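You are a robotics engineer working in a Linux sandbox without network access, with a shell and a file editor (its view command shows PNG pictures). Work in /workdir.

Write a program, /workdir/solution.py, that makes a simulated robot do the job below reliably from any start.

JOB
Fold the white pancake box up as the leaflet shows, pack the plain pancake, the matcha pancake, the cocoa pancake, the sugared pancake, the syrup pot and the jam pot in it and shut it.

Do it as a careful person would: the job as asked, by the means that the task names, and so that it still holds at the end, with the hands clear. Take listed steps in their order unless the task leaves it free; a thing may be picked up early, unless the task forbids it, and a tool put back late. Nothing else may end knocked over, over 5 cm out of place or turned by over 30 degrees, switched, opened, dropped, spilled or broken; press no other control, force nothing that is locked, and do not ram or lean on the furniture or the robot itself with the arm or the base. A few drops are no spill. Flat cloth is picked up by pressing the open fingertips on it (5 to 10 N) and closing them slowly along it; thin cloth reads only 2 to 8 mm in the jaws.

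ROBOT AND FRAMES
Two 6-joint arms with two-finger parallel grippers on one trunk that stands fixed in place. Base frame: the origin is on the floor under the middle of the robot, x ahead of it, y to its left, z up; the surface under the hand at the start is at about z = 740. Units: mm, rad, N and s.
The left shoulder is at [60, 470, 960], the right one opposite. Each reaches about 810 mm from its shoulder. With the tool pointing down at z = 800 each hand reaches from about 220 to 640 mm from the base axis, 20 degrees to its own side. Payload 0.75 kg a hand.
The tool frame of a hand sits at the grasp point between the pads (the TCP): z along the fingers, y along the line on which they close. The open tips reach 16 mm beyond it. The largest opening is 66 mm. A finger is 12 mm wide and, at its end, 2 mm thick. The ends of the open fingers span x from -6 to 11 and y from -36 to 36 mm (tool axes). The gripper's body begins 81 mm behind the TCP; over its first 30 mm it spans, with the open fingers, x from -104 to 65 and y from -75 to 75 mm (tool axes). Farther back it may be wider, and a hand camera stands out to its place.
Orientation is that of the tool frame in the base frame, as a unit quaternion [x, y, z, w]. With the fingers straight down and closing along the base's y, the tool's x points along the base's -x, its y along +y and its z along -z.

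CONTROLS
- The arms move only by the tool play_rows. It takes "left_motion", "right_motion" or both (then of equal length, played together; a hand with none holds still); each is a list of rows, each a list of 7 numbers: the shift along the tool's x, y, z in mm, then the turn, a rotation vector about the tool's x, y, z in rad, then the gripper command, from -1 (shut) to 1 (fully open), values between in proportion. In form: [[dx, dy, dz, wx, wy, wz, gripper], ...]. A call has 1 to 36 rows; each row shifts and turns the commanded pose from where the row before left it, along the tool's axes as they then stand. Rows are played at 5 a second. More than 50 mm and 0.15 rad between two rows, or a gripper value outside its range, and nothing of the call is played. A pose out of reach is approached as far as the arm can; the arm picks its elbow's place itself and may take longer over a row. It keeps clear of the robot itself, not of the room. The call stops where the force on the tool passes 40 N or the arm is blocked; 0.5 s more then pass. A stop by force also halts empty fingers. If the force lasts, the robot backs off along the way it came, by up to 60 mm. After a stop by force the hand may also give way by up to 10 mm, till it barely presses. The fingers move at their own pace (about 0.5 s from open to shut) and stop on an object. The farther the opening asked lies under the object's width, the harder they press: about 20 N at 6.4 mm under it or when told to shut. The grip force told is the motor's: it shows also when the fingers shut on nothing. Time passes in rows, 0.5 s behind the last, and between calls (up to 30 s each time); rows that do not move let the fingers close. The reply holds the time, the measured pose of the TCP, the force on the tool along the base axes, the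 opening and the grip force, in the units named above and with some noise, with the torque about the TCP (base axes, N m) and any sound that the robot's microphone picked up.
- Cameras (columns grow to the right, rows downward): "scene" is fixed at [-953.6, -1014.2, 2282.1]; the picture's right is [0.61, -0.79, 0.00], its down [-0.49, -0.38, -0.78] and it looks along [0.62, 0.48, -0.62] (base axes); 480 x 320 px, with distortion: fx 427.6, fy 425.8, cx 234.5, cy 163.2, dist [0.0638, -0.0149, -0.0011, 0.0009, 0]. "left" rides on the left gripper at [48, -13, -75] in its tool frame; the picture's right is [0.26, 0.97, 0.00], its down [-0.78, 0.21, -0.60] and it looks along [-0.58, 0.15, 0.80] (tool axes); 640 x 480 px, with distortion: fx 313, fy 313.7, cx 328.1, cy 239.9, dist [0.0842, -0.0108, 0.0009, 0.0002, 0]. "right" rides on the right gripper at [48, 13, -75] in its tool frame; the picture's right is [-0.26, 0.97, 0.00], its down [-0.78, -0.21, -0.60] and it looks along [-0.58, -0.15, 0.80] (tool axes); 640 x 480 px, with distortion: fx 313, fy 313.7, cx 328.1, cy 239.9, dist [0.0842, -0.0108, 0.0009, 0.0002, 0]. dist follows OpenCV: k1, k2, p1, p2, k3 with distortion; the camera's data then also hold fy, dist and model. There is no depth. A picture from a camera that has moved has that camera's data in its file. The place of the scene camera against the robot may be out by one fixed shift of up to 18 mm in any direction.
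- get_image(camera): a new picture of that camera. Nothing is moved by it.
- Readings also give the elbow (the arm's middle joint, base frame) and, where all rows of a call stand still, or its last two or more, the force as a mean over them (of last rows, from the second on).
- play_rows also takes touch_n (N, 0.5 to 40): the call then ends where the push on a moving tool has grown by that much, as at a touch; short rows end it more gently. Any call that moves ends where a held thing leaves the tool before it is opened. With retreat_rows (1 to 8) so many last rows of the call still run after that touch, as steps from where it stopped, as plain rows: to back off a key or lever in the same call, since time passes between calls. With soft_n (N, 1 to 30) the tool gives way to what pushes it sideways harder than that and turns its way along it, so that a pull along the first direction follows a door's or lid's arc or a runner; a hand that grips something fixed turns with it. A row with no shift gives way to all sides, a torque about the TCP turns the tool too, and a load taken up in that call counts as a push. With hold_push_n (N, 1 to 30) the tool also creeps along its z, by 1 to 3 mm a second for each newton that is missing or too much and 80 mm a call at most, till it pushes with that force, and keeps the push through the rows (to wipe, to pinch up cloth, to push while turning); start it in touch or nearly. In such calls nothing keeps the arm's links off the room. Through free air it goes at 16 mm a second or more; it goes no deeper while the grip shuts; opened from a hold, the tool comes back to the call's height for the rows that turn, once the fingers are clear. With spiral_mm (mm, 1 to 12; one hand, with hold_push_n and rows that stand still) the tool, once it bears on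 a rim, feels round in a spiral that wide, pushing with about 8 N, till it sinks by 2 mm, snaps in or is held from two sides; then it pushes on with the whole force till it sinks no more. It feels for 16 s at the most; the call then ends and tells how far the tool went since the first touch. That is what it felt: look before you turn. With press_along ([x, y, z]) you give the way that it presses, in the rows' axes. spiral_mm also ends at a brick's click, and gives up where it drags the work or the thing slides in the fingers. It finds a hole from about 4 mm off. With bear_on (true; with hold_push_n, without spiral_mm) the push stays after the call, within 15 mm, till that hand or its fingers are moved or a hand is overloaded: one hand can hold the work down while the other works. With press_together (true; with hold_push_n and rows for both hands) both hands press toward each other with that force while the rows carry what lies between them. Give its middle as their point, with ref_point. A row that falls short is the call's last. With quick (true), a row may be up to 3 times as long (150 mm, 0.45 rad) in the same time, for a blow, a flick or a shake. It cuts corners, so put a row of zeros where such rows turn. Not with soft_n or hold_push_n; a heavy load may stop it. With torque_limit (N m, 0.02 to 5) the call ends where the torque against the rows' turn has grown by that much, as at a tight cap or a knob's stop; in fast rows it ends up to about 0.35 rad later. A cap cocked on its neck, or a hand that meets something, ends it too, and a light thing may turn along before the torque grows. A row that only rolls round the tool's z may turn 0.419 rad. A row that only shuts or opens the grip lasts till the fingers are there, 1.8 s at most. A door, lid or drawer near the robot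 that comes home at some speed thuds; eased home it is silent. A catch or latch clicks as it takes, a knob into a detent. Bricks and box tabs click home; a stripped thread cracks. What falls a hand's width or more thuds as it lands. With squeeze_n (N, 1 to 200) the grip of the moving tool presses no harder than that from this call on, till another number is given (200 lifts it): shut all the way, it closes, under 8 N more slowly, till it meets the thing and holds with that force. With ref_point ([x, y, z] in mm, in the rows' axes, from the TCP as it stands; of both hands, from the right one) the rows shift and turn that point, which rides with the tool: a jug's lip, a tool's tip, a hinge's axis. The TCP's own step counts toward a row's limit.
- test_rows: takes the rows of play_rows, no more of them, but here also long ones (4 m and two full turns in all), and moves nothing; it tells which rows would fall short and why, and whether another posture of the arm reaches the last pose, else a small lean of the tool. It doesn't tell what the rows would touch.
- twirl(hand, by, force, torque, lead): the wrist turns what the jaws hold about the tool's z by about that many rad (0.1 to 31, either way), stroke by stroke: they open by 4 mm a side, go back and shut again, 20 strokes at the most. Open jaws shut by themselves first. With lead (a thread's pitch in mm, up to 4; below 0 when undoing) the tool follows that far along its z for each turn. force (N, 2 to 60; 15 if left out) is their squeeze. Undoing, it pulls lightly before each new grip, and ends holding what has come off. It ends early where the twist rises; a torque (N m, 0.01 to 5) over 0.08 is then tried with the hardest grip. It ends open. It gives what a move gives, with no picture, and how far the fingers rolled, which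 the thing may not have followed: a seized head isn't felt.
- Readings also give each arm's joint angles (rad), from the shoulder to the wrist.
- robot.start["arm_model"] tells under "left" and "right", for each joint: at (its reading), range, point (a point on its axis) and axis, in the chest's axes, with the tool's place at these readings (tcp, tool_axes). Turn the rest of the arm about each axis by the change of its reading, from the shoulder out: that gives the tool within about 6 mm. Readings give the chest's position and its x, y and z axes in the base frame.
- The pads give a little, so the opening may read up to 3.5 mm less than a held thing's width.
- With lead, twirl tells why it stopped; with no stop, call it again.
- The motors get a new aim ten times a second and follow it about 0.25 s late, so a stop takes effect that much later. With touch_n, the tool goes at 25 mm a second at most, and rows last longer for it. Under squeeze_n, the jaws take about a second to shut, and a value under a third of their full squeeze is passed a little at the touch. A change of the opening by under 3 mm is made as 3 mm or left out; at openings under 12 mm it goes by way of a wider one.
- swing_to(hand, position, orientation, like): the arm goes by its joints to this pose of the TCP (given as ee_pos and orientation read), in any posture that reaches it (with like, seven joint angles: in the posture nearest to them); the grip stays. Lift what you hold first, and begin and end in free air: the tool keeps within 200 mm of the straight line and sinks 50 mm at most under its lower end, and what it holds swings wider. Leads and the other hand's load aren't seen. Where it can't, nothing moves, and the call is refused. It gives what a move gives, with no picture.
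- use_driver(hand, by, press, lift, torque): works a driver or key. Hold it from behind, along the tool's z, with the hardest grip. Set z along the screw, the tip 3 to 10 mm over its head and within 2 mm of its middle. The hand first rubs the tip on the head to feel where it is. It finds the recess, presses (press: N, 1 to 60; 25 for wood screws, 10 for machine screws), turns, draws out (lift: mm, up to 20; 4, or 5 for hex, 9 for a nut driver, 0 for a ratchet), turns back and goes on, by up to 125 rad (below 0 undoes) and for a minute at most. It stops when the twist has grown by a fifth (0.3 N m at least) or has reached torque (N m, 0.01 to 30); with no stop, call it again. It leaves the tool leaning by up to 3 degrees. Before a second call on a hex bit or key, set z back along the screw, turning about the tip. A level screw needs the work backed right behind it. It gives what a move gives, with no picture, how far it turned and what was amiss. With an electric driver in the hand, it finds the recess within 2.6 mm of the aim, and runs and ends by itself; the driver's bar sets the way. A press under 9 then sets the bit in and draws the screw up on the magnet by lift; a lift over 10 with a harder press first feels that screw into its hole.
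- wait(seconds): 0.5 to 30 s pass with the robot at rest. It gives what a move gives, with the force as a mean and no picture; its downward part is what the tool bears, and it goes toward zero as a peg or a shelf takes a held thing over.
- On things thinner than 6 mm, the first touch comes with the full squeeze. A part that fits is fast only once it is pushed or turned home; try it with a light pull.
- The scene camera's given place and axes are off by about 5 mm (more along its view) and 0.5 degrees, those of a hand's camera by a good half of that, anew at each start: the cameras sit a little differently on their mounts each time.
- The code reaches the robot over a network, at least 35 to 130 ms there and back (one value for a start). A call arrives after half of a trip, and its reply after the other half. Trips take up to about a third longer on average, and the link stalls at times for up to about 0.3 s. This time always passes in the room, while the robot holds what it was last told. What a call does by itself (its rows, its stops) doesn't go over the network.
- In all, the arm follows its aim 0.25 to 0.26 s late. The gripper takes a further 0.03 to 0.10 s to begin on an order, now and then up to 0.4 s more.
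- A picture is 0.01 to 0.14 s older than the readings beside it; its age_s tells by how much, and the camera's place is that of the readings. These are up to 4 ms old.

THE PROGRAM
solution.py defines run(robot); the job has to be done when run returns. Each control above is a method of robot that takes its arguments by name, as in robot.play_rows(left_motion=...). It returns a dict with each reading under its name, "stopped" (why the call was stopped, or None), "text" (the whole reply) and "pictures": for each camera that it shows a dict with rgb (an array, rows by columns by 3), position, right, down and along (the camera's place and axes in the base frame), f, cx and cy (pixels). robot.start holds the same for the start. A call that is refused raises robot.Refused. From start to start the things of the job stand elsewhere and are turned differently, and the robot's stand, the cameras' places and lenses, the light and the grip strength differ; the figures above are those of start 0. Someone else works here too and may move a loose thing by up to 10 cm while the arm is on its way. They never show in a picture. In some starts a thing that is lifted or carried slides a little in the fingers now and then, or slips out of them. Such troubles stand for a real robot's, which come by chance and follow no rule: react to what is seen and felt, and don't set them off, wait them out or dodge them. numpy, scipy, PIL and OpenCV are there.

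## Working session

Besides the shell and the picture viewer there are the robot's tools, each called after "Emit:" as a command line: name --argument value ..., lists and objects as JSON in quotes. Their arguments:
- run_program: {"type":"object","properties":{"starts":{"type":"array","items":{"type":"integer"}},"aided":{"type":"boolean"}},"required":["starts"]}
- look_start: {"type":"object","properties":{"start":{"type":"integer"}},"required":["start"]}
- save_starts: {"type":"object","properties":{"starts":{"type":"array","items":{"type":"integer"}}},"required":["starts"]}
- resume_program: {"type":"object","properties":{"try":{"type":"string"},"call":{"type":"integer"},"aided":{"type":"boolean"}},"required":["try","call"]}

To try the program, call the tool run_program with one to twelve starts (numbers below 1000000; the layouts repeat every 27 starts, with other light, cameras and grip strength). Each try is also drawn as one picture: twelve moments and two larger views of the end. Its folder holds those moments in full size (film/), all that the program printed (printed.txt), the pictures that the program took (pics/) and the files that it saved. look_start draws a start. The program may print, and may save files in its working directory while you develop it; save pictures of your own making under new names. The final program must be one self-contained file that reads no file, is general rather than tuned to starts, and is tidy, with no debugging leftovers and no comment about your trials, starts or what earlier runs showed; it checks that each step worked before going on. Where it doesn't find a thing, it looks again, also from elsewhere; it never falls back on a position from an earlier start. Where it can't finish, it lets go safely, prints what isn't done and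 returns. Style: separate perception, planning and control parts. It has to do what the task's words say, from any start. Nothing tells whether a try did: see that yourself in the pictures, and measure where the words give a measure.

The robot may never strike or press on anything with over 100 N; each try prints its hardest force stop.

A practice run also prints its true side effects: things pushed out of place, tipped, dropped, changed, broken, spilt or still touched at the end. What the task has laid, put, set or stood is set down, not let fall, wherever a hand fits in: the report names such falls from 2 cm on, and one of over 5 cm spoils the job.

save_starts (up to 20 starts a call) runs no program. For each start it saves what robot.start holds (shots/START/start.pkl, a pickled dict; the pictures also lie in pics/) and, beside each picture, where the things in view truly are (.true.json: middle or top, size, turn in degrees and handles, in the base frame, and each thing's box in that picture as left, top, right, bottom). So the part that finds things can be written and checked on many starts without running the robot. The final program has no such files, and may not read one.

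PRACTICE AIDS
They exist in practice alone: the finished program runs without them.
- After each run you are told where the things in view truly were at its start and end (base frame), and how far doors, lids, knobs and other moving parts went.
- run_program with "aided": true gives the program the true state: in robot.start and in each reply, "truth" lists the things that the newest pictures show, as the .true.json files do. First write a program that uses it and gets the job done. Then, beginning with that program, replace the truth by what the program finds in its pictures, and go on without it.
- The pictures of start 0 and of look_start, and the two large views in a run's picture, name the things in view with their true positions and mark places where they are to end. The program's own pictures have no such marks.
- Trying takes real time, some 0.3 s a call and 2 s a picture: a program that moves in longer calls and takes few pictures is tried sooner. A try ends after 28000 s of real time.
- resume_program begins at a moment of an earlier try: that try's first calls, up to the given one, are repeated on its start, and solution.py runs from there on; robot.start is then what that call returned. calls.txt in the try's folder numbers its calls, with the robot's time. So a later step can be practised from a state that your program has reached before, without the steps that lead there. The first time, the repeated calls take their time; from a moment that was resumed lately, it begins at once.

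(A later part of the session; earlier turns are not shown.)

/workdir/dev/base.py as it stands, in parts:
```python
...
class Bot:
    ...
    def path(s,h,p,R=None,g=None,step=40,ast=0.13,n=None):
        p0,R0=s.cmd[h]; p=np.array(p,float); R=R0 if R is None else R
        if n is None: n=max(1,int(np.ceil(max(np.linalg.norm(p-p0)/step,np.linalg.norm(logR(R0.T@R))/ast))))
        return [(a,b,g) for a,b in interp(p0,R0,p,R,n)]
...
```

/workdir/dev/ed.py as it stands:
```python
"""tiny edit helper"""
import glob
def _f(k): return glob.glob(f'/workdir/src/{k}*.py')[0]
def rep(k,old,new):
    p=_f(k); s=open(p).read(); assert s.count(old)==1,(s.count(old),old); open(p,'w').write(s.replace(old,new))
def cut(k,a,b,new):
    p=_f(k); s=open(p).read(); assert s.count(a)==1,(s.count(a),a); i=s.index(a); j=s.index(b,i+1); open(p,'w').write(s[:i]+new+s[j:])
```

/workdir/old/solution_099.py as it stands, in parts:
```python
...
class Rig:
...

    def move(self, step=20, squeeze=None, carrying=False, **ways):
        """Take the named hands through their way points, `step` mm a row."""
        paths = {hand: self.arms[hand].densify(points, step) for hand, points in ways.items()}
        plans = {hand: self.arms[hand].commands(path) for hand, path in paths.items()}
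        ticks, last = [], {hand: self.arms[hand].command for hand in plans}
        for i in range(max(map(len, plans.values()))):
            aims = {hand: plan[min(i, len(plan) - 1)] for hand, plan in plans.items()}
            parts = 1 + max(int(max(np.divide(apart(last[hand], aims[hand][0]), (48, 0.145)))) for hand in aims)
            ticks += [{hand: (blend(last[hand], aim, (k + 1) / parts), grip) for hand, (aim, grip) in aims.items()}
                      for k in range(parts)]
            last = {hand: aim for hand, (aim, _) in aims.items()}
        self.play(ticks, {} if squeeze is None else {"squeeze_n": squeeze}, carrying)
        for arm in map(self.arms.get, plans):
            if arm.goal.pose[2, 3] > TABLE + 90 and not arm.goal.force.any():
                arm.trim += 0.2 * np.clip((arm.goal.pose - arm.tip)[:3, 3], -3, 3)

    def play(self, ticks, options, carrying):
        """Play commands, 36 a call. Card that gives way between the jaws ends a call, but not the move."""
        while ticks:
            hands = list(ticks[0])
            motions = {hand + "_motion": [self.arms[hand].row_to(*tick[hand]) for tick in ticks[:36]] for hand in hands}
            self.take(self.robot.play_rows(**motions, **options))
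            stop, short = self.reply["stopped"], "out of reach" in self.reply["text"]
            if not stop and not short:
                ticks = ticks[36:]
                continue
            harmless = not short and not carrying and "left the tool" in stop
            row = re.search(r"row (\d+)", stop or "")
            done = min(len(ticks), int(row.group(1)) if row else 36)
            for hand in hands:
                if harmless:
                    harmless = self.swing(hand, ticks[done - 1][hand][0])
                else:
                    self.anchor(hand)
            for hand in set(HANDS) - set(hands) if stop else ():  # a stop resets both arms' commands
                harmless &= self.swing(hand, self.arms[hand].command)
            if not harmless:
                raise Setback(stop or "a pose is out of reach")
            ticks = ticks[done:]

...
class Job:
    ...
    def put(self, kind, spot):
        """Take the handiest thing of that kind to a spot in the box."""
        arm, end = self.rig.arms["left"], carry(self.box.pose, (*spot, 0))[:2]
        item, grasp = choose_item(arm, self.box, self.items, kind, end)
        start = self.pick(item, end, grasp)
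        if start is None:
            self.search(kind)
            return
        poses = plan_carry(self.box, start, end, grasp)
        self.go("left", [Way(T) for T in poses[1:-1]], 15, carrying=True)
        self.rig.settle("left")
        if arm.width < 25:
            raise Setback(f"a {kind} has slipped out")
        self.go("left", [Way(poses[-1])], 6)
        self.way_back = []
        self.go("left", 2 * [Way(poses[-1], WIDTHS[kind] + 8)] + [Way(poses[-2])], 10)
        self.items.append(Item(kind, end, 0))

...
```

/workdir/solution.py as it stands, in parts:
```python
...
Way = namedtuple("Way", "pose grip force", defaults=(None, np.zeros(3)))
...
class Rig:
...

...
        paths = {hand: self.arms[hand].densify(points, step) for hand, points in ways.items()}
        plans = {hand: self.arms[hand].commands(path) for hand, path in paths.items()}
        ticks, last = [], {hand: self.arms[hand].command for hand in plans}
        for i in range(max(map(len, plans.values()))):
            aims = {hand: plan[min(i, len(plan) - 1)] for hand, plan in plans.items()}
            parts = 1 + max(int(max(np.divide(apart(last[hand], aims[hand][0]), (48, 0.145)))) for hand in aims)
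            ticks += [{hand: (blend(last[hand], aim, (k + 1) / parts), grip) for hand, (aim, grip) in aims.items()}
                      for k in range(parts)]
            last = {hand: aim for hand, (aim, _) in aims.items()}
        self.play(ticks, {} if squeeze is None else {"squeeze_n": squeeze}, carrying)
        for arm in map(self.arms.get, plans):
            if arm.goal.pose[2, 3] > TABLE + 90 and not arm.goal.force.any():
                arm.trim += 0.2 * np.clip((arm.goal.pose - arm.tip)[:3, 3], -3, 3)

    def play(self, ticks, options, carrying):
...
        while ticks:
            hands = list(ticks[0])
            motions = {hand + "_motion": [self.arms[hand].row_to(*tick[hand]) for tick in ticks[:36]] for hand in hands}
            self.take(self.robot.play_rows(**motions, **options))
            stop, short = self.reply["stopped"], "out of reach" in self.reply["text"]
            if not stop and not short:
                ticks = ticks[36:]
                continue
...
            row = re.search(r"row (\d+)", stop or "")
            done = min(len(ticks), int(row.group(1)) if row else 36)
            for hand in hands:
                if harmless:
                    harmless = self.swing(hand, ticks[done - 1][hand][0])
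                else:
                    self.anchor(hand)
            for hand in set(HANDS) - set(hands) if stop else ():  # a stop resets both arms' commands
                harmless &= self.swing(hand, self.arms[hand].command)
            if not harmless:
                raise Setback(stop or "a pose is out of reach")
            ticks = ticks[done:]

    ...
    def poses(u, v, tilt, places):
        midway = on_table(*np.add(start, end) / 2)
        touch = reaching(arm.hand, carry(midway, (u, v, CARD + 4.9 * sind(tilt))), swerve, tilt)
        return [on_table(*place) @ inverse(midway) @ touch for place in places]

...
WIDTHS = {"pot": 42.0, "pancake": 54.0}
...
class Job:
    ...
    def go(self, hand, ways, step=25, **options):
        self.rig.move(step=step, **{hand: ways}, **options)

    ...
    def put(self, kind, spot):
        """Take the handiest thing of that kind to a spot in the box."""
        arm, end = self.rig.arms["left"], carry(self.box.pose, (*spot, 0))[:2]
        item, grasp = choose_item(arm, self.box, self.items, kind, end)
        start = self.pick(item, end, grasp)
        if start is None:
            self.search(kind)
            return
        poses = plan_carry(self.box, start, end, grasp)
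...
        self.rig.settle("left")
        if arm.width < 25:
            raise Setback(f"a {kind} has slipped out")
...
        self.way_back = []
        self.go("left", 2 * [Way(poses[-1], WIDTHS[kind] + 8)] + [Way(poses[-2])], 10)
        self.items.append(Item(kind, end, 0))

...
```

View /workdir/pics/f1087b.png

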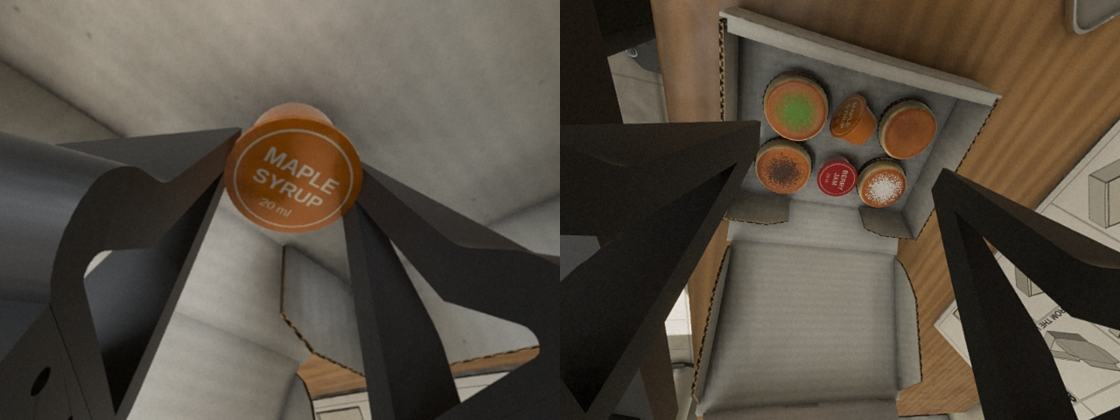

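```bash
cd /workdir; python3 - <<'E'
import sys; sys.path.insert(0,'dev')
from ed import *
rep('30','''    def move(self, step=20, squeeze=None, carrying=False, **ways):
        """Take the named hands through their way points, `step` mm a row."""''','''    def move(self, step=20, squeeze=None, carrying=0, **ways):
        """Take the named hands through their way points, `step` mm a row; `carrying` is a held thing's width."""''')
rep('30','''        """Play commands, 36 a call. Card that gives way between the jaws ends a call, but not the move."""''','''        """Play commands, 36 a call. What gives way or shifts between the jaws ends a call, but not the move."""''')
rep('30','''            harmless = not short and not carrying and "left the tool" in stop
''','''            harmless = not short and "left the tool" in stop and self.arms[hands[0]].width > carrying - 10
''')
rep('50','''15, carrying=True)''','''15, carrying=WIDTHS[kind])''')
rep('50','''        self.go("left", [Way(poses[-1])], 6)
''','''        self.go("left", [Way(poses[-1])], 6, carrying=WIDTHS[kind])
''')
E
dev/build; awk 'length>120' solution.py | wc -l; python3 -c "import solution"; grep -n "carrying" solution.py; cp solution.py old/solution_104.py
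```

```text
0
746:    def move(self, step=20, squeeze=None, carrying=0, **ways):
747:        """Take the named hands through their way points, `step` mm a row; `carrying` is a held thing's width."""
757:        self.play(ticks, {} if squeeze is None else {"squeeze_n": squeeze}, carrying)
762:    def play(self, ticks, options, carrying):
772:            harmless = not short and "left the tool" in stop and self.arms[hands[0]].width > carrying - 10
1665:        self.go("left", [Way(T) for T in poses[1:-1]], 15, carrying=WIDTHS[kind])
1669:        self.go("left", [Way(poses[-1])], 6, carrying=WIDTHS[kind])
```

Emit:
run_program --starts '[1092,1093,1094,1095,1096,1097,1098,1099,1100,1101,1102,1103]'

```text
start 1092: the program ran to its end; ended at 1294 s after 384 calls; force stops 0; side effects: none; picture: runs/104_start1092/film.png
truly, at the start (base frame, mm): white pancake box middle [351.0, -54.0, 741.0], turned -161.0 degrees; plain pancake middle [463.0, 261.0, 756.0], turned -108.0 degrees; white pancake box inside top [351.0, -56.0, 743.0], turned -161.0 degrees; matcha pancake middle [489.0, 342.0, 756.0], turned -28.0 degrees; cocoa pancake middle [377.0, 288.0, 756.0], turned 52.0 degrees; sugared pancake middle [403.0, 370.0, 756.0], turned 132.0 degrees; syrup pot middle [291.0, 315.0, 756.0], turned 72.0 degrees; jam pot middle [318.0, 397.0, 756.0], turned 72.0 degrees; white pancake box front wall middle [315.0, 48.0, 741.0], turned to -0.0 degrees (shut 90.0, open 0.0); white pancake box wall top middle [306.0, 76.0, 741.0], turned to -0.0 degrees (shut 90.0, open 0.0); white pancake box inner wall middle [296.0, 104.0, 741.0], turned to -0.0 degrees (shut 90.0, open 0.0); white pancake box left front ear middle [437.0, 89.0, 741.0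], turned to -0.0 degrees (shut 90.0, open 0.0); white pancake box left side middle [472.0, -13.0, 741.0], turned to 0.0 degrees (shut 90.0, open 0.0); white pancake box right front ear middle [195.0, 5.0, 741.0], turned to -0.0 degrees (shut 90.0, open 0.0); white pancake box right side middle [230.0, -96.0, 741.0], turned to 0.0 degrees (shut 90.0, open 0.0); white pancake box back wall middle [386.0, -157.0, 741.0], turned to -0.0 degrees (shut 90.0, open 0.0)
truly, at the end (base frame, mm): white pancake box middle [350.0, -19.0, 741.0], turned 180.0 degrees; steel tray middle [388.0, 330.0, 746.0], turned 72.0 degrees; white pancake box wall top middle [350.0, 59.0, 795.0], turned to 87.8 degrees (shut 90.0, open 0.0); white pancake box back wall middle [350.0, -102.0, 768.0], turned to 87.6 degrees (shut 90.0, open 0.0); white pancake box front wall middle [350.0, 62.0, 768.0], turned to 89.5 degrees (shut 90.0, open 0.0); white pancake box inner wall middle [350.0, 55.0, 769.0], turned to 91.5 degrees (shut 90.0, open 0.0); white pancake box right front ear middle [278.0, 59.0, 768.0], turned to 89.6 degrees (shut 90.0, open 0.0); white pancake box lid flap middle [350.0, 51.0, 771.0], turned to 86.8 degrees (shut 90.0, open 0.0); white pancake box lid middle [350.0, -27.0, 794.0], turned to 92.9 degrees (shut 90.0, open 0.0)
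truly, parts that move: white pancake box front wall turns from 90 (shut) to 0 (open) degrees: -0 at the start, -0 to 92.1 on the way, 89.5 at the end; white pancake box wall top turns from 90 (shut) to 0 (open) degrees: -0 at the start, -0 to 96.7 on the way, 87.8 at the end; white pancake box inner wall turns from 90 (shut) to 0 (open) degrees: -0 at the start, -0 to 109.3 on the way, 91.5 at the end; white pancake box left front ear turns from 90 (shut) to 0 (open) degrees: -0 at the start, -32.3 to 150.1 on the way, 89.6 at the end; white pancake box left side turns from 90 (shut) to 0 (open) degrees: 0 at the start, 0 to 147.8 on the way, 89.9 at the end; white pancake box right front ear turns from 90 (shut) to 0 (open) degrees: -0 at the start, -44.4 to 146.9 on the way, 89.6 at the end; white pancake box right side turns from 90 (shut) to 0 (open) degrees: 0 at the start, 0 to 150.7 on the way, 89.6 at the end; white pancake box back wall turns from 90 (shut) to 0 (open) degrees: -0 at the start, -0.1 to 90.5 on the way, 87.6 at the end
The box is folded, packed and shut.

start 1093: the program ran to its end; ended at 1319 s after 405 calls; force stops 0; side effects: none; picture: runs/104_start1093/film.png
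truly, at the start (base frame, mm): white pancake box middle [469.0, -175.0, 741.0], turned 167.0 degrees; plain pancake middle [312.0, 196.0, 756.0], turned 158.0 degrees; white pancake box inside top [469.0, -177.0, 743.0], turned 167.0 degrees; matcha pancake middle [392.0, 164.0, 756.0], turned -122.0 degrees; cocoa pancake middle [346.0, 280.0, 756.0], turned -42.0 degrees; sugared pancake middle [426.0, 247.0, 756.0], turned 38.0 degrees; syrup pot middle [380.0, 363.0, 756.0], turned -22.0 degrees; jam pot middle [459.0, 331.0, 756.0], turned -22.0 degrees; steel tray middle [386.0, 265.0, 746.0], turned -22.0 degrees; white pancake box right front ear middle [369.0, -41.0, 741.0], turned to -0.0 degrees (shut 90.0, open 0.0); white pancake box right side middle [344.0, -145.0, 741.0], turned to 0.0 degrees (shut 90.0, open 0.0); white pancake box front wall middle [494.0, -70.0, 741.0], turned to -0.0 degrees (shut 90.0, open 0.0); white pancake box wall top middle [501.0, -40.0, 741.0], turned to -0.0 degrees (shut 90.0, open 0.0); white pancake box inner wall middle [508.0, -12.0, 741.0], turned to -0.0 degrees (shut 90.0, open 0.0); white pancake box right back ear middle [320.0, -250.0, 741.0], turned to 0.0 degrees (shut 90.0, open 0.0); white pancake box back wall middle [444.0, -280.0, 741.0], turned to -0.0 degrees (shut 90.0, open 0.0)
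truly, at the end (base frame, mm): white pancake box middle [360.0, -14.0, 741.0], turned -179.0 degrees; steel tray middle [387.0, 265.0, 746.0], turned -22.0 degrees; white pancake box wall top middle [359.0, 65.0, 795.0], turned to 86.7 degrees (shut 90.0, open 0.0); white pancake box back wall middle [362.0, -96.0, 768.0], turned to 89.0 degrees (shut 90.0, open 0.0); white pancake box front wall middle [359.0, 68.0, 768.0], turned to 89.5 degrees (shut 90.0, open 0.0); white pancake box right front ear middle [287.0, 63.0, 768.0], turned to 89.6 degrees (shut 90.0, open 0.0); white pancake box inner wall middle [359.0, 61.0, 769.0], turned to 92.5 degrees (shut 90.0, open 0.0); white pancake box lid flap middle [359.0, 57.0, 766.0], turned to 86.7 degrees (shut 90.0, open 0.0); white pancake box lid middle [360.0, -20.0, 791.0], turned to 93.3 degrees (shut 90.0, open 0.0)
truly, parts that move: white pancake box right front ear turns from 90 (shut) to 0 (open) degrees: -0 at the start, -37.4 to 147.5 on the way, 89.6 at the end; white pancake box right side turns from 90 (shut) to 0 (open) degrees: 0 at the start, 0 to 148.9 on the way, 89.8 at the end; white pancake box front wall turns from 90 (shut) to 0 (open) degrees: -0 at the start, -0 to 90.9 on the way, 89.5 at the end; white pancake box wall top turns from 90 (shut) to 0 (open) degrees: -0 at the start, -0 to 93.6 on the way, 86.7 at the end; white pancake box inner wall turns from 90 (shut) to 0 (open) degrees: -0 at the start, -0 to 109.4 on the way, 92.5 at the end; white pancake box right back ear turns from 90 (shut) to 0 (open) degrees: 0 at the start, -37.4 to 149.6 on the way, 89.6 at the end; white pancake box back wall turns from 90 (shut) to 0 (open) degrees: -0 at the start, -0.1 to 90.5 on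 the way, 89 at the end; white pancake box lid turns from 90 (shut) to 0 (open) degrees: 0 at the start, -0.5 to 93.3 on the way, 93.3 at the end
The box is folded, packed and shut.

start 1094: the program ran to its end; ended at 1255 s after 391 calls; force stops 0; side effects: none; picture: runs/104_start1094/film.png
truly, at the start (base frame, mm): white pancake box middle [434.0, -145.0, 741.0], turned -147.0 degrees; plain pancake middle [494.0, 310.0, 756.0], turned -21.0 degrees; white pancake box inside top [435.0, -146.0, 743.0], turned -147.0 degrees; matcha pancake middle [414.0, 341.0, 756.0], turned 58.0 degrees; cocoa pancake middle [461.0, 226.0, 756.0], turned 139.0 degrees; sugared pancake middle [381.0, 258.0, 756.0], turned -141.0 degrees; syrup pot middle [428.0, 142.0, 756.0], turned 159.0 degrees; jam pot middle [348.0, 174.0, 756.0], turned 159.0 degrees; steel tray middle [420.0, 240.0, 746.0], turned 159.0 degrees; white pancake box inner wall middle [342.0, -5.0, 741.0], turned to -0.0 degrees (shut 90.0, open 0.0); white pancake box wall top middle [358.0, -29.0, 741.0], turned to -0.0 degrees (shut 90.0, open 0.0); white pancake box right front ear middle [268.0, -126.0, 741.0], turned to -0.0 degrees (shut 90.0, open 0.0); white pancake box front wall middle [375.0, -54.0, 741.0], turned to -0.0 degrees (shut 90.0, open 0.0); white pancake box right side middle [327.0, -215.0, 741.0], turned to 0.0 degrees (shut 90.0, open 0.0); white pancake box left front ear middle [482.0, 16.0, 741.0], turned to -0.0 degrees (shut 90.0, open 0.0); white pancake box left side middle [541.0, -74.0, 741.0], turned to 0.0 degrees (shut 90.0, open 0.0)
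truly, at the end (base frame, mm): white pancake box middle [355.0, -32.0, 741.0], turned 179.0 degrees; steel tray middle [420.0, 240.0, 746.0], turned 158.0 degrees; white pancake box back wall middle [354.0, -115.0, 768.0], turned to 87.6 degrees (shut 90.0, open 0.0); white pancake box wall top middle [356.0, 47.0, 795.0], turned to 87.9 degrees (shut 90.0, open 0.0); white pancake box right back ear middle [281.0, -109.0, 768.0], turned to 89.5 degrees (shut 90.0, open 0.0); white pancake box front wall middle [356.0, 50.0, 768.0], turned to 89.5 degrees (shut 90.0, open 0.0); white pancake box right front ear middle [283.0, 48.0, 768.0], turned to 89.6 degrees (shut 90.0, open 0.0); white pancake box inner wall middle [356.0, 43.0, 769.0], turned to 91.3 degrees (shut 90.0, open 0.0); white pancake box lid flap middle [356.0, 38.0, 771.0], turned to 86.9 degrees (shut 90.0, open 0.0); white pancake box lid middle [355.0, -39.0, 794.0], turned to 92.8 degrees (shut 90.0, open 0.0); white pancake box right lid wing middle [257.0, -34.0, 773.0], turned to 88.2 degrees (shut 90.0, open 0.0)
truly, parts that move: white pancake box inner wall turns from 90 (shut) to 0 (open) degrees: -0 at the start, -0 to 109.5 on the way, 91.3 at the end; white pancake box wall top turns from 90 (shut) to 0 (open) degrees: -0 at the start, -0 to 96.4 on the way, 87.9 at the end; white pancake box right front ear turns from 90 (shut) to 0 (open) degrees: -0 at the start, -33.4 to 148.4 on the way, 89.6 at the end; white pancake box front wall turns from 90 (shut) to 0 (open) degrees: -0 at the start, -0 to 90.8 on the way, 89.5 at the end; white pancake box right side turns from 90 (shut) to 0 (open) degrees: 0 at the start, 0 to 148 on the way, 89.5 at the end; white pancake box left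 front ear turns from 90 (shut) to 0 (open) degrees: -0 at the start, -27.9 to 151.5 on the way, 89.6 at the end; white pancake box left side turns from 90 (shut) to 0 (open) degrees: 0 at the start, 0 to 146.8 on the way, 89.1 at the end; white pancake box right back ear turns from 90 (shut) to 0 (open) degrees: 0 at the start, -33.4 to 149.5 on the way, 89.5 at the end
The box is folded, packed and shut.

start 1095: the program ran to its end; ended at 1239 s after 384 calls; force stops 0; side effects: none; picture: runs/104_start1095/film.png
truly, at the start (base frame, mm): white pancake box middle [338.0, -91.0, 741.0], turned -162.0 degrees; plain pancake middle [561.0, 329.0, 756.0], turned -62.0 degrees; white pancake box inside top [338.0, -93.0, 743.0], turned -162.0 degrees; matcha pancake middle [520.0, 405.0, 756.0], turned 18.0 degrees; cocoa pancake middle [482.0, 287.0, 756.0], turned 98.0 degrees; sugared pancake middle [441.0, 362.0, 756.0], turned 178.0 degrees; syrup pot middle [403.0, 244.0, 756.0], turned 118.0 degrees; jam pot middle [362.0, 319.0, 756.0], turned 118.0 degrees; white pancake box front wall middle [304.0, 12.0, 741.0], turned to -0.0 degrees (shut 90.0, open 0.0); white pancake box wall top middle [295.0, 40.0, 741.0], turned to -0.0 degrees (shut 90.0, open 0.0); white pancake box inner wall middle [285.0, 68.0, 741.0], turned to -0.0 degrees (shut 90.0, open 0.0); white pancake box right front ear middle [182.0, -29.0, 741.0], turned to -0.0 degrees (shut 90.0, open 0.0); steel tray middle [460.0, 324.0, 746.0], turned 118.0 degrees; white pancake box right side middle [216.0, -131.0, 741.0], turned to -0.0 degrees (shut 90.0, open 0.0); white pancake box left front ear middle [426.0, 51.0, 741.0], turned to -0.0 degrees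 (shut 90.0, open 0.0); white pancake box left side middle [459.0, -51.0, 741.0], turned to 0.0 degrees (shut 90.0, open 0.0)
truly, at the end (base frame, mm): white pancake box middle [357.0, -16.0, 741.0], turned 180.0 degrees; steel tray middle [460.0, 324.0, 746.0], turned 118.0 degrees; white pancake box wall top middle [357.0, 63.0, 795.0], turned to 86.4 degrees (shut 90.0, open 0.0); white pancake box front wall middle [357.0, 66.0, 768.0], turned to 89.5 degrees (shut 90.0, open 0.0); white pancake box back wall middle [356.0, -97.0, 768.0], turned to 90.4 degrees (shut 90.0, open 0.0); white pancake box inner wall middle [357.0, 59.0, 769.0], turned to 92.8 degrees (shut 90.0, open 0.0); white pancake box right front ear middle [285.0, 63.0, 768.0], turned to 89.6 degrees (shut 90.0, open 0.0); white pancake box right back ear middle [284.0, -93.0, 768.0], turned to 90.0 degrees (shut 90.0, open 0.0); white pancake box lid flap middle [357.0, 56.0, 766.0], turned to 88.2 degrees (shut 90.0, open 0.0); white pancake box lid middle [357.0, -20.0, 791.0], turned to 92.0 degrees (shut 90.0, open 0.0)
truly, parts that move: white pancake box front wall turns from 90 (shut) to 0 (open) degrees: -0 at the start, -0 to 90.9 on the way, 89.5 at the end; white pancake box wall top turns from 90 (shut) to 0 (open) degrees: -0 at the start, -0 to 96.5 on the way, 86.4 at the end; white pancake box inner wall turns from 90 (shut) to 0 (open) degrees: -0 at the start, -0 to 109.2 on the way, 92.8 at the end; white pancake box right front ear turns from 90 (shut) to 0 (open) degrees: -0 at the start, -33.7 to 147.7 on the way, 89.6 at the end; white pancake box right side turns from 90 (shut) to 0 (open) degrees: -0 at the start, -0 to 148.1 on the way, 89.5 at the end; white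 pancake box left front ear turns from 90 (shut) to 0 (open) degrees: -0 at the start, -28.2 to 150.8 on the way, 89.6 at the end; white pancake box left side turns from 90 (shut) to 0 (open) degrees: 0 at the start, 0 to 146.9 on the way, 89.9 at the end; white pancake box back wall turns from 90 (shut) to 0 (open) degrees: -0 at the start, -0.3 to 90.5 on the way, 90.4 at the end
The box is folded, packed and shut.

start 1096: the program ran to its end; ended at 1235 s after 385 calls; force stops 0; side effects: none; picture: runs/104_start1096/film.png
truly, at the start (base frame, mm): white pancake box middle [341.0, -123.0, 741.0], turned 167.0 degrees; plain pancake middle [402.0, 417.0, 756.0], turned 18.0 degrees; white pancake box inside top [341.0, -125.0, 743.0], turned 167.0 degrees; matcha pancake middle [320.0, 391.0, 756.0], turned 98.0 degrees; cocoa pancake middle [429.0, 331.0, 756.0], turned 178.0 degrees; sugared pancake middle [347.0, 305.0, 756.0], turned -102.0 degrees; syrup pot middle [457.0, 245.0, 756.0], turned -162.0 degrees; jam pot middle [375.0, 219.0, 756.0], turned -162.0 degrees; white pancake box right front ear middle [240.0, 10.0, 741.0], turned to -0.0 degrees (shut 90.0, open 0.0); white pancake box front wall middle [365.0, -18.0, 741.0], turned to -0.0 degrees (shut 90.0, open 0.0); white pancake box wall top middle [372.0, 11.0, 741.0], turned to -0.0 degrees (shut 90.0, open 0.0); white pancake box right side middle [216.0, -95.0, 741.0], turned to 0.0 degrees (shut 90.0, open 0.0); white pancake box inner wall middle [378.0, 40.0, 741.0], turned to -0.0 degrees (shut 90.0, open 0.0); steel tray middle [389.0, 316.0, 746.0], turned -162.0 degrees; white pancake box left front ear middle [490.0, -47.0, 741.0], turned to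 -0.0 degrees (shut 90.0, open 0.0); white pancake box right back ear middle [192.0, -199.0, 741.0], turned to 0.0 degrees (shut 90.0, open 0.0)
truly, at the end (base frame, mm): white pancake box middle [360.0, -18.0, 741.0], turned -178.0 degrees; steel tray middle [389.0, 316.0, 746.0], turned -162.0 degrees; white pancake box wall top middle [358.0, 61.0, 795.0], turned to 87.3 degrees (shut 90.0, open 0.0); white pancake box back wall middle [363.0, -101.0, 768.0], turned to 87.6 degrees (shut 90.0, open 0.0); white pancake box front wall middle [358.0, 64.0, 768.0], turned to 89.5 degrees (shut 90.0, open 0.0); white pancake box inner wall middle [358.0, 57.0, 769.0], turned to 91.9 degrees (shut 90.0, open 0.0); white pancake box right front ear middle [286.0, 58.0, 768.0], turned to 89.6 degrees (shut 90.0, open 0.0); white pancake box lid flap middle [358.0, 52.0, 771.0], turned to 86.8 degrees (shut 90.0, open 0.0); white pancake box lid middle [361.0, -25.0, 794.0], turned to 92.9 degrees (shut 90.0, open 0.0)
truly, parts that move: white pancake box right front ear turns from 90 (shut) to 0 (open) degrees: -0 at the start, -37.1 to 148.2 on the way, 89.6 at the end; white pancake box front wall turns from 90 (shut) to 0 (open) degrees: -0 at the start, -0 to 91.4 on the way, 89.5 at the end; white pancake box wall top turns from 90 (shut) to 0 (open) degrees: -0 at the start, -0 to 95.3 on the way, 87.3 at the end; white pancake box right side turns from 90 (shut) to 0 (open) degrees: 0 at the start, 0 to 148.9 on the way, 89.9 at the end; white pancake box inner wall turns from 90 (shut) to 0 (open) degrees: -0 at the start, -0 to 109.1 on the way, 91.9 at the end; white pancake box left front ear turns from 90 (shut) to 0 (open) degrees: -0 at the start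, -34.3 to 149.8 on the way, 89.6 at the end; white pancake box right back ear turns from 90 (shut) to 0 (open) degrees: 0 at the start, -37.1 to 149.3 on the way, 89.5 at the end; white pancake box back wall turns from 90 (shut) to 0 (open) degrees: -0 at the start, -0.2 to 90.5 on the way, 87.6 at the end
The box is folded, packed and shut.

start 1097: the program ran to its end; ended at 1326 s after 393 calls; force stops 0; side effects: none; picture: runs/104_start1097/film.png
truly, at the start (base frame, mm): white pancake box middle [412.0, -64.0, 741.0], turned -153.0 degrees; plain pancake middle [425.0, 403.0, 756.0], turned 2.0 degrees; white pancake box inside top [412.0, -65.0, 743.0], turned -153.0 degrees; matcha pancake middle [339.0, 400.0, 756.0], turned 82.0 degrees; cocoa pancake middle [428.0, 313.0, 756.0], turned 162.0 degrees; sugared pancake middle [342.0, 310.0, 756.0], turned -118.0 degrees; syrup pot middle [431.0, 223.0, 756.0], turned -178.0 degrees; jam pot middle [345.0, 220.0, 756.0], turned -178.0 degrees; white pancake box right front ear middle [249.0, -26.0, 741.0], turned to -0.0 degrees (shut 90.0, open 0.0); white pancake box front wall middle [362.0, 33.0, 741.0], turned to -0.0 degrees (shut 90.0, open 0.0); white pancake box wall top middle [349.0, 59.0, 741.0], turned to -0.0 degrees (shut 90.0, open 0.0); white pancake box right side middle [298.0, -122.0, 741.0], turned to 0.0 degrees (shut 90.0, open 0.0); white pancake box inner wall middle [335.0, 85.0, 741.0], turned to -0.0 degrees (shut 90.0, open 0.0); steel tray middle [385.0, 310.0, 746.0], turned -178.0 degrees; white pancake box right back ear middle [347.0, -218.0, 741.0], turned to 0.0 degrees (shut 90.0, open 0.0); white pancake box left front ear middle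 [476.0, 91.0, 741.0], turned to -0.0 degrees (shut 90.0, open 0.0)
truly, at the end (base frame, mm): white pancake box middle [365.0, -19.0, 741.0], turned -178.0 degrees; steel tray middle [385.0, 310.0, 746.0], turned -178.0 degrees; white pancake box wall top middle [363.0, 60.0, 795.0], turned to 86.8 degrees (shut 90.0, open 0.0); white pancake box front wall middle [363.0, 63.0, 768.0], turned to 89.5 degrees (shut 90.0, open 0.0); white pancake box back wall middle [368.0, -100.0, 768.0], turned to 90.4 degrees (shut 90.0, open 0.0); white pancake box inner wall middle [363.0, 56.0, 769.0], turned to 92.4 degrees (shut 90.0, open 0.0); white pancake box right front ear middle [291.0, 57.0, 768.0], turned to 89.6 degrees (shut 90.0, open 0.0); white pancake box lid flap middle [363.0, 52.0, 766.0], turned to 88.2 degrees (shut 90.0, open 0.0); white pancake box lid middle [365.0, -24.0, 791.0], turned to 92.1 degrees (shut 90.0, open 0.0)
truly, parts that move: white pancake box right front ear turns from 90 (shut) to 0 (open) degrees: -0 at the start, -33.2 to 147.7 on the way, 89.6 at the end; white pancake box front wall turns from 90 (shut) to 0 (open) degrees: -0 at the start, -0 to 91.1 on the way, 89.5 at the end; white pancake box wall top turns from 90 (shut) to 0 (open) degrees: -0 at the start, -0 to 95.8 on the way, 86.8 at the end; white pancake box right side turns from 90 (shut) to 0 (open) degrees: 0 at the start, 0 to 148 on the way, 89.9 at the end; white pancake box inner wall turns from 90 (shut) to 0 (open) degrees: -0 at the start, -0 to 109.5 on the way, 92.4 at the end; white pancake box right back ear turns from 90 (shut) to 0 (open) degrees: 0 at the start, -33.1 to 148.9 on the way, 89.9 at the end; white pancake box left front ear turns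 from 90 (shut) to 0 (open) degrees: -0 at the start, -53.9 to 152.3 on the way, 89.6 at the end; white pancake box back wall turns from 90 (shut) to 0 (open) degrees: -0 at the start, -0 to 90.5 on the way, 90.4 at the end
The box is folded, packed and shut.

start 1098: the program ran to its end; ended at 1274 s after 394 calls; force stops 0; side effects: none; picture: runs/104_start1098/film.png
truly, at the start (base frame, mm): white pancake box middle [346.0, -86.0, 741.0], turned 169.0 degrees; plain pancake middle [587.0, 189.0, 756.0], turned -122.0 degrees; white pancake box inside top [346.0, -88.0, 743.0], turned 169.0 degrees; matcha pancake middle [633.0, 262.0, 756.0], turned -42.0 degrees; cocoa pancake middle [511.0, 238.0, 756.0], turned 38.0 degrees; sugared pancake middle [557.0, 310.0, 756.0], turned 118.0 degrees; syrup pot middle [435.0, 286.0, 756.0], turned 58.0 degrees; jam pot middle [481.0, 358.0, 756.0], turned 58.0 degrees; white pancake box front wall middle [367.0, 20.0, 741.0], turned to -0.0 degrees (shut 90.0, open 0.0); white pancake box wall top middle [373.0, 50.0, 741.0], turned to -0.0 degrees (shut 90.0, open 0.0); white pancake box inner wall middle [378.0, 78.0, 741.0], turned to -0.0 degrees (shut 90.0, open 0.0); white pancake box right front ear middle [241.0, 44.0, 741.0], turned to -0.0 degrees (shut 90.0, open 0.0); white pancake box left side middle [472.0, -110.0, 741.0], turned to 0.0 degrees (shut 90.0, open 0.0); white pancake box left front ear middle [492.0, -5.0, 741.0], turned to -0.0 degrees (shut 90.0, open 0.0); white pancake box back wall middle [325.0, -192.0, 741.0], turned to -0.0 degrees (shut 90.0, open 0.0); steel tray middle [532.0, 275.0, 746.0], turned 58.0 degrees
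truly, at the end (base frame, mm): white pancake box middle [355.0, -23.0, 741.0], turned 179.0 degrees; steel tray middle [532.0, 275.0, 746.0], turned 58.0 degrees; white pancake box wall top middle [356.0, 55.0, 794.0], turned to 90.6 degrees (shut 90.0, open 0.0); white pancake box back wall middle [354.0, -106.0, 768.0], turned to 87.7 degrees (shut 90.0, open 0.0); white pancake box front wall middle [356.0, 58.0, 768.0], turned to 89.5 degrees (shut 90.0, open 0.0); white pancake box right front ear middle [284.0, 56.0, 768.0], turned to 89.6 degrees (shut 90.0, open 0.0); white pancake box inner wall middle [356.0, 51.0, 768.0], turned to 88.6 degrees (shut 90.0, open 0.0); white pancake box lid flap middle [356.0, 47.0, 769.0], turned to 86.1 degrees (shut 90.0, open 0.0); white pancake box lid middle [355.0, -30.0, 793.0], turned to 93.6 degrees (shut 90.0, open 0.0)
truly, parts that move: white pancake box front wall turns from 90 (shut) to 0 (open) degrees: -0 at the start, -0 to 92.1 on the way, 89.5 at the end; white pancake box wall top turns from 90 (shut) to 0 (open) degrees: -0 at the start, -0 to 96.4 on the way, 90.6 at the end; white pancake box inner wall turns from 90 (shut) to 0 (open) degrees: -0 at the start, -0 to 109.6 on the way, 88.6 at the end; white pancake box right front ear turns from 90 (shut) to 0 (open) degrees: -0 at the start, -49.2 to 149.6 on the way, 89.6 at the end; white pancake box left side turns from 90 (shut) to 0 (open) degrees: 0 at the start, 0 to 147.4 on the way, 89.9 at the end; white pancake box left front ear turns from 90 (shut) to 0 (open) degrees: -0 at the start, -30.6 to 148.5 on the way, 89.6 at the end; white pancake box back wall turns from 90 (shut) to 0 (open) degrees: -0 at the start, -0.3 to 90.5 on the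 way, 87.7 at the end; white pancake box right back ear turns from 90 (shut) to 0 (open) degrees: 0 at the start, -49.1 to 153.2 on the way, 89.5 at the end
The box is folded, packed and shut.

start 1099: the program ran to its end; ended at 1212 s after 343 calls; force stops 0; side effects: none; picture: runs/104_start1099/film.png
truly, at the start (base frame, mm): white pancake box middle [352.0, -153.0, 741.0], turned -178.0 degrees; plain pancake middle [490.0, 287.0, 756.0], turned -65.0 degrees; white pancake box inside top [352.0, -155.0, 743.0], turned -178.0 degrees; matcha pancake middle [453.0, 365.0, 756.0], turned 15.0 degrees; cocoa pancake middle [408.0, 249.0, 756.0], turned 95.0 degrees; sugared pancake middle [372.0, 327.0, 756.0], turned 175.0 degrees; syrup pot middle [326.0, 211.0, 756.0], turned 115.0 degrees; jam pot middle [290.0, 289.0, 756.0], turned 115.0 degrees; white pancake box wall top middle [346.0, -15.0, 741.0], turned to -0.0 degrees (shut 90.0, open 0.0); white pancake box front wall middle [347.0, -45.0, 741.0], turned to -0.0 degrees (shut 90.0, open 0.0); white pancake box inner wall middle [345.0, 14.0, 741.0], turned to -0.0 degrees (shut 90.0, open 0.0); white pancake box right front ear middle [220.0, -51.0, 741.0], turned to -0.0 degrees (shut 90.0, open 0.0); steel tray middle [388.0, 287.0, 746.0], turned 115.0 degrees; white pancake box right side middle [224.0, -158.0, 741.0], turned to 0.0 degrees (shut 90.0, open 0.0); white pancake box left front ear middle [475.0, -40.0, 741.0], turned to -0.0 degrees (shut 90.0, open 0.0); white pancake box left side middle [480.0, -148.0, 741.0], turned to 0.0 degrees (shut 90.0, open 0.0)
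truly, at the end (base frame, mm): white pancake box middle [355.0, -19.0, 741.0], turned 174.0 degrees; steel tray middle [388.0, 287.0, 746.0], turned 115.0 degrees; white pancake box wall top middle [362.0, 59.0, 795.0], turned to 88.3 degrees (shut 90.0, open 0.0); white pancake box back wall middle [346.0, -101.0, 768.0], turned to 87.7 degrees (shut 90.0, open 0.0); white pancake box right front ear middle [291.0, 66.0, 768.0], turned to 89.6 degrees (shut 90.0, open 0.0); white pancake box front wall middle [363.0, 62.0, 768.0], turned to 89.5 degrees (shut 90.0, open 0.0); white pancake box right back ear middle [275.0, -90.0, 768.0], turned to 89.5 degrees (shut 90.0, open 0.0); white pancake box inner wall middle [362.0, 55.0, 769.0], turned to 91.0 degrees (shut 90.0, open 0.0); white pancake box lid flap middle [362.0, 51.0, 770.0], turned to 86.6 degrees (shut 90.0, open 0.0); white pancake box lid middle [354.0, -26.0, 793.0], turned to 93.2 degrees (shut 90.0, open 0.0); leaflet middle [668.0, -163.0, 873.0], turned -105.0 degrees
truly, parts that move: white pancake box wall top turns from 90 (shut) to 0 (open) degrees: -0 at the start, -0 to 96.3 on the way, 88.3 at the end; white pancake box front wall turns from 90 (shut) to 0 (open) degrees: -0 at the start, -0 to 90.7 on the way, 89.5 at the end; white pancake box inner wall turns from 90 (shut) to 0 (open) degrees: -0 at the start, -0 to 109.1 on the way, 91 at the end; white pancake box right front ear turns from 90 (shut) to 0 (open) degrees: -0 at the start, -40 to 147 on the way, 89.6 at the end; white pancake box right side turns from 90 (shut) to 0 (open) degrees: 0 at the start, 0 to 149.6 on the way, 89.9 at the end; white pancake box left front ear turns from 90 (shut) to 0 (open) degrees: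 -0 at the start, -33.5 to 150.9 on the way, 89.6 at the end; white pancake box left side turns from 90 (shut) to 0 (open) degrees: 0 at the start, 0 to 148 on the way, 89.9 at the end; white pancake box back wall turns from 90 (shut) to 0 (open) degrees: -0 at the start, -0.2 to 90.5 on the way, 87.7 at the end
The box is folded, packed and shut.

start 1100: the program ran to its end; ended at 1226 s after 375 calls; force stops 0; side effects: none; picture: runs/104_start1100/film.png
truly, at the start (base frame, mm): white pancake box middle [389.0, -113.0, 741.0], turned -157.0 degrees; plain pancake middle [380.0, 215.0, 756.0], turned -173.0 degrees; white pancake box inside top [390.0, -115.0, 743.0], turned -157.0 degrees; matcha pancake middle [466.0, 225.0, 756.0], turned -93.0 degrees; cocoa pancake middle [370.0, 305.0, 756.0], turned -13.0 degrees; sugared pancake middle [455.0, 315.0, 756.0], turned 67.0 degrees; syrup pot middle [360.0, 394.0, 756.0], turned 7.0 degrees; jam pot middle [445.0, 404.0, 756.0], turned 7.0 degrees; white pancake box front wall middle [346.0, -14.0, 741.0], turned to -0.0 degrees (shut 90.0, open 0.0); white pancake box wall top middle [335.0, 14.0, 741.0], turned to -0.0 degrees (shut 90.0, open 0.0); white pancake box inner wall middle [323.0, 41.0, 741.0], turned to -0.0 degrees (shut 90.0, open 0.0); white pancake box left front ear middle [464.0, 36.0, 741.0], turned to -0.0 degrees (shut 90.0, open 0.0); steel tray middle [412.0, 312.0, 746.0], turned 7.0 degrees; white pancake box right front ear middle [229.0, -65.0, 741.0], turned to -0.0 degrees (shut 90.0, open 0.0); white pancake box left side middle [507.0, -62.0, 741.0], turned to 0.0 degrees (shut 90.0, open 0.0); white pancake box right side middle [272.0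, -164.0, 741.0], turned to 0.0 degrees (shut 90.0, open 0.0)
truly, at the end (base frame, mm): white pancake box middle [357.0, -16.0, 741.0], turned 180.0 degrees; steel tray middle [412.0, 312.0, 746.0], turned 7.0 degrees; white pancake box wall top middle [357.0, 62.0, 795.0], turned to 87.5 degrees (shut 90.0, open 0.0); white pancake box back wall middle [357.0, -99.0, 768.0], turned to 87.6 degrees (shut 90.0, open 0.0); white pancake box front wall middle [357.0, 66.0, 768.0], turned to 89.5 degrees (shut 90.0, open 0.0); white pancake box right front ear middle [285.0, 63.0, 768.0], turned to 89.6 degrees (shut 90.0, open 0.0); white pancake box inner wall middle [357.0, 59.0, 769.0], turned to 91.7 degrees (shut 90.0, open 0.0); white pancake box lid flap middle [357.0, 54.0, 772.0], turned to 87.3 degrees (shut 90.0, open 0.0); white pancake box lid middle [357.0, -23.0, 794.0], turned to 92.5 degrees (shut 90.0, open 0.0)
truly, parts that move: white pancake box front wall turns from 90 (shut) to 0 (open) degrees: -0 at the start, -0 to 90.9 on the way, 89.5 at the end; white pancake box wall top turns from 90 (shut) to 0 (open) degrees: -0 at the start, -0 to 96.4 on the way, 87.5 at the end; white pancake box inner wall turns from 90 (shut) to 0 (open) degrees: -0 at the start, -0 to 109.5 on the way, 91.7 at the end; white pancake box left front ear turns from 90 (shut) to 0 (open) degrees: -0 at the start, -34.4 to 148.7 on the way, 89.6 at the end; white pancake box right front ear turns from 90 (shut) to 0 (open) degrees: -0 at the start, -42.8 to 149.1 on the way, 89.6 at the end; white pancake box left side turns from 90 (shut) to 0 (open) degrees: 0 at the start, 0 to 148.3 on the way, 89.9 at the end; white pancake box right side turns from 90 (shut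) to 0 (open) degrees: 0 at the start, 0 to 150.3 on the way, 89.6 at the end; white pancake box back wall turns from 90 (shut) to 0 (open) degrees: -0 at the start, -0.3 to 90.5 on the way, 87.6 at the end
The box is folded, packed and shut.

start 1101: the program ran to its end; ended at 1307 s after 388 calls; force stops 0; side effects: none; picture: runs/104_start1101/film.png
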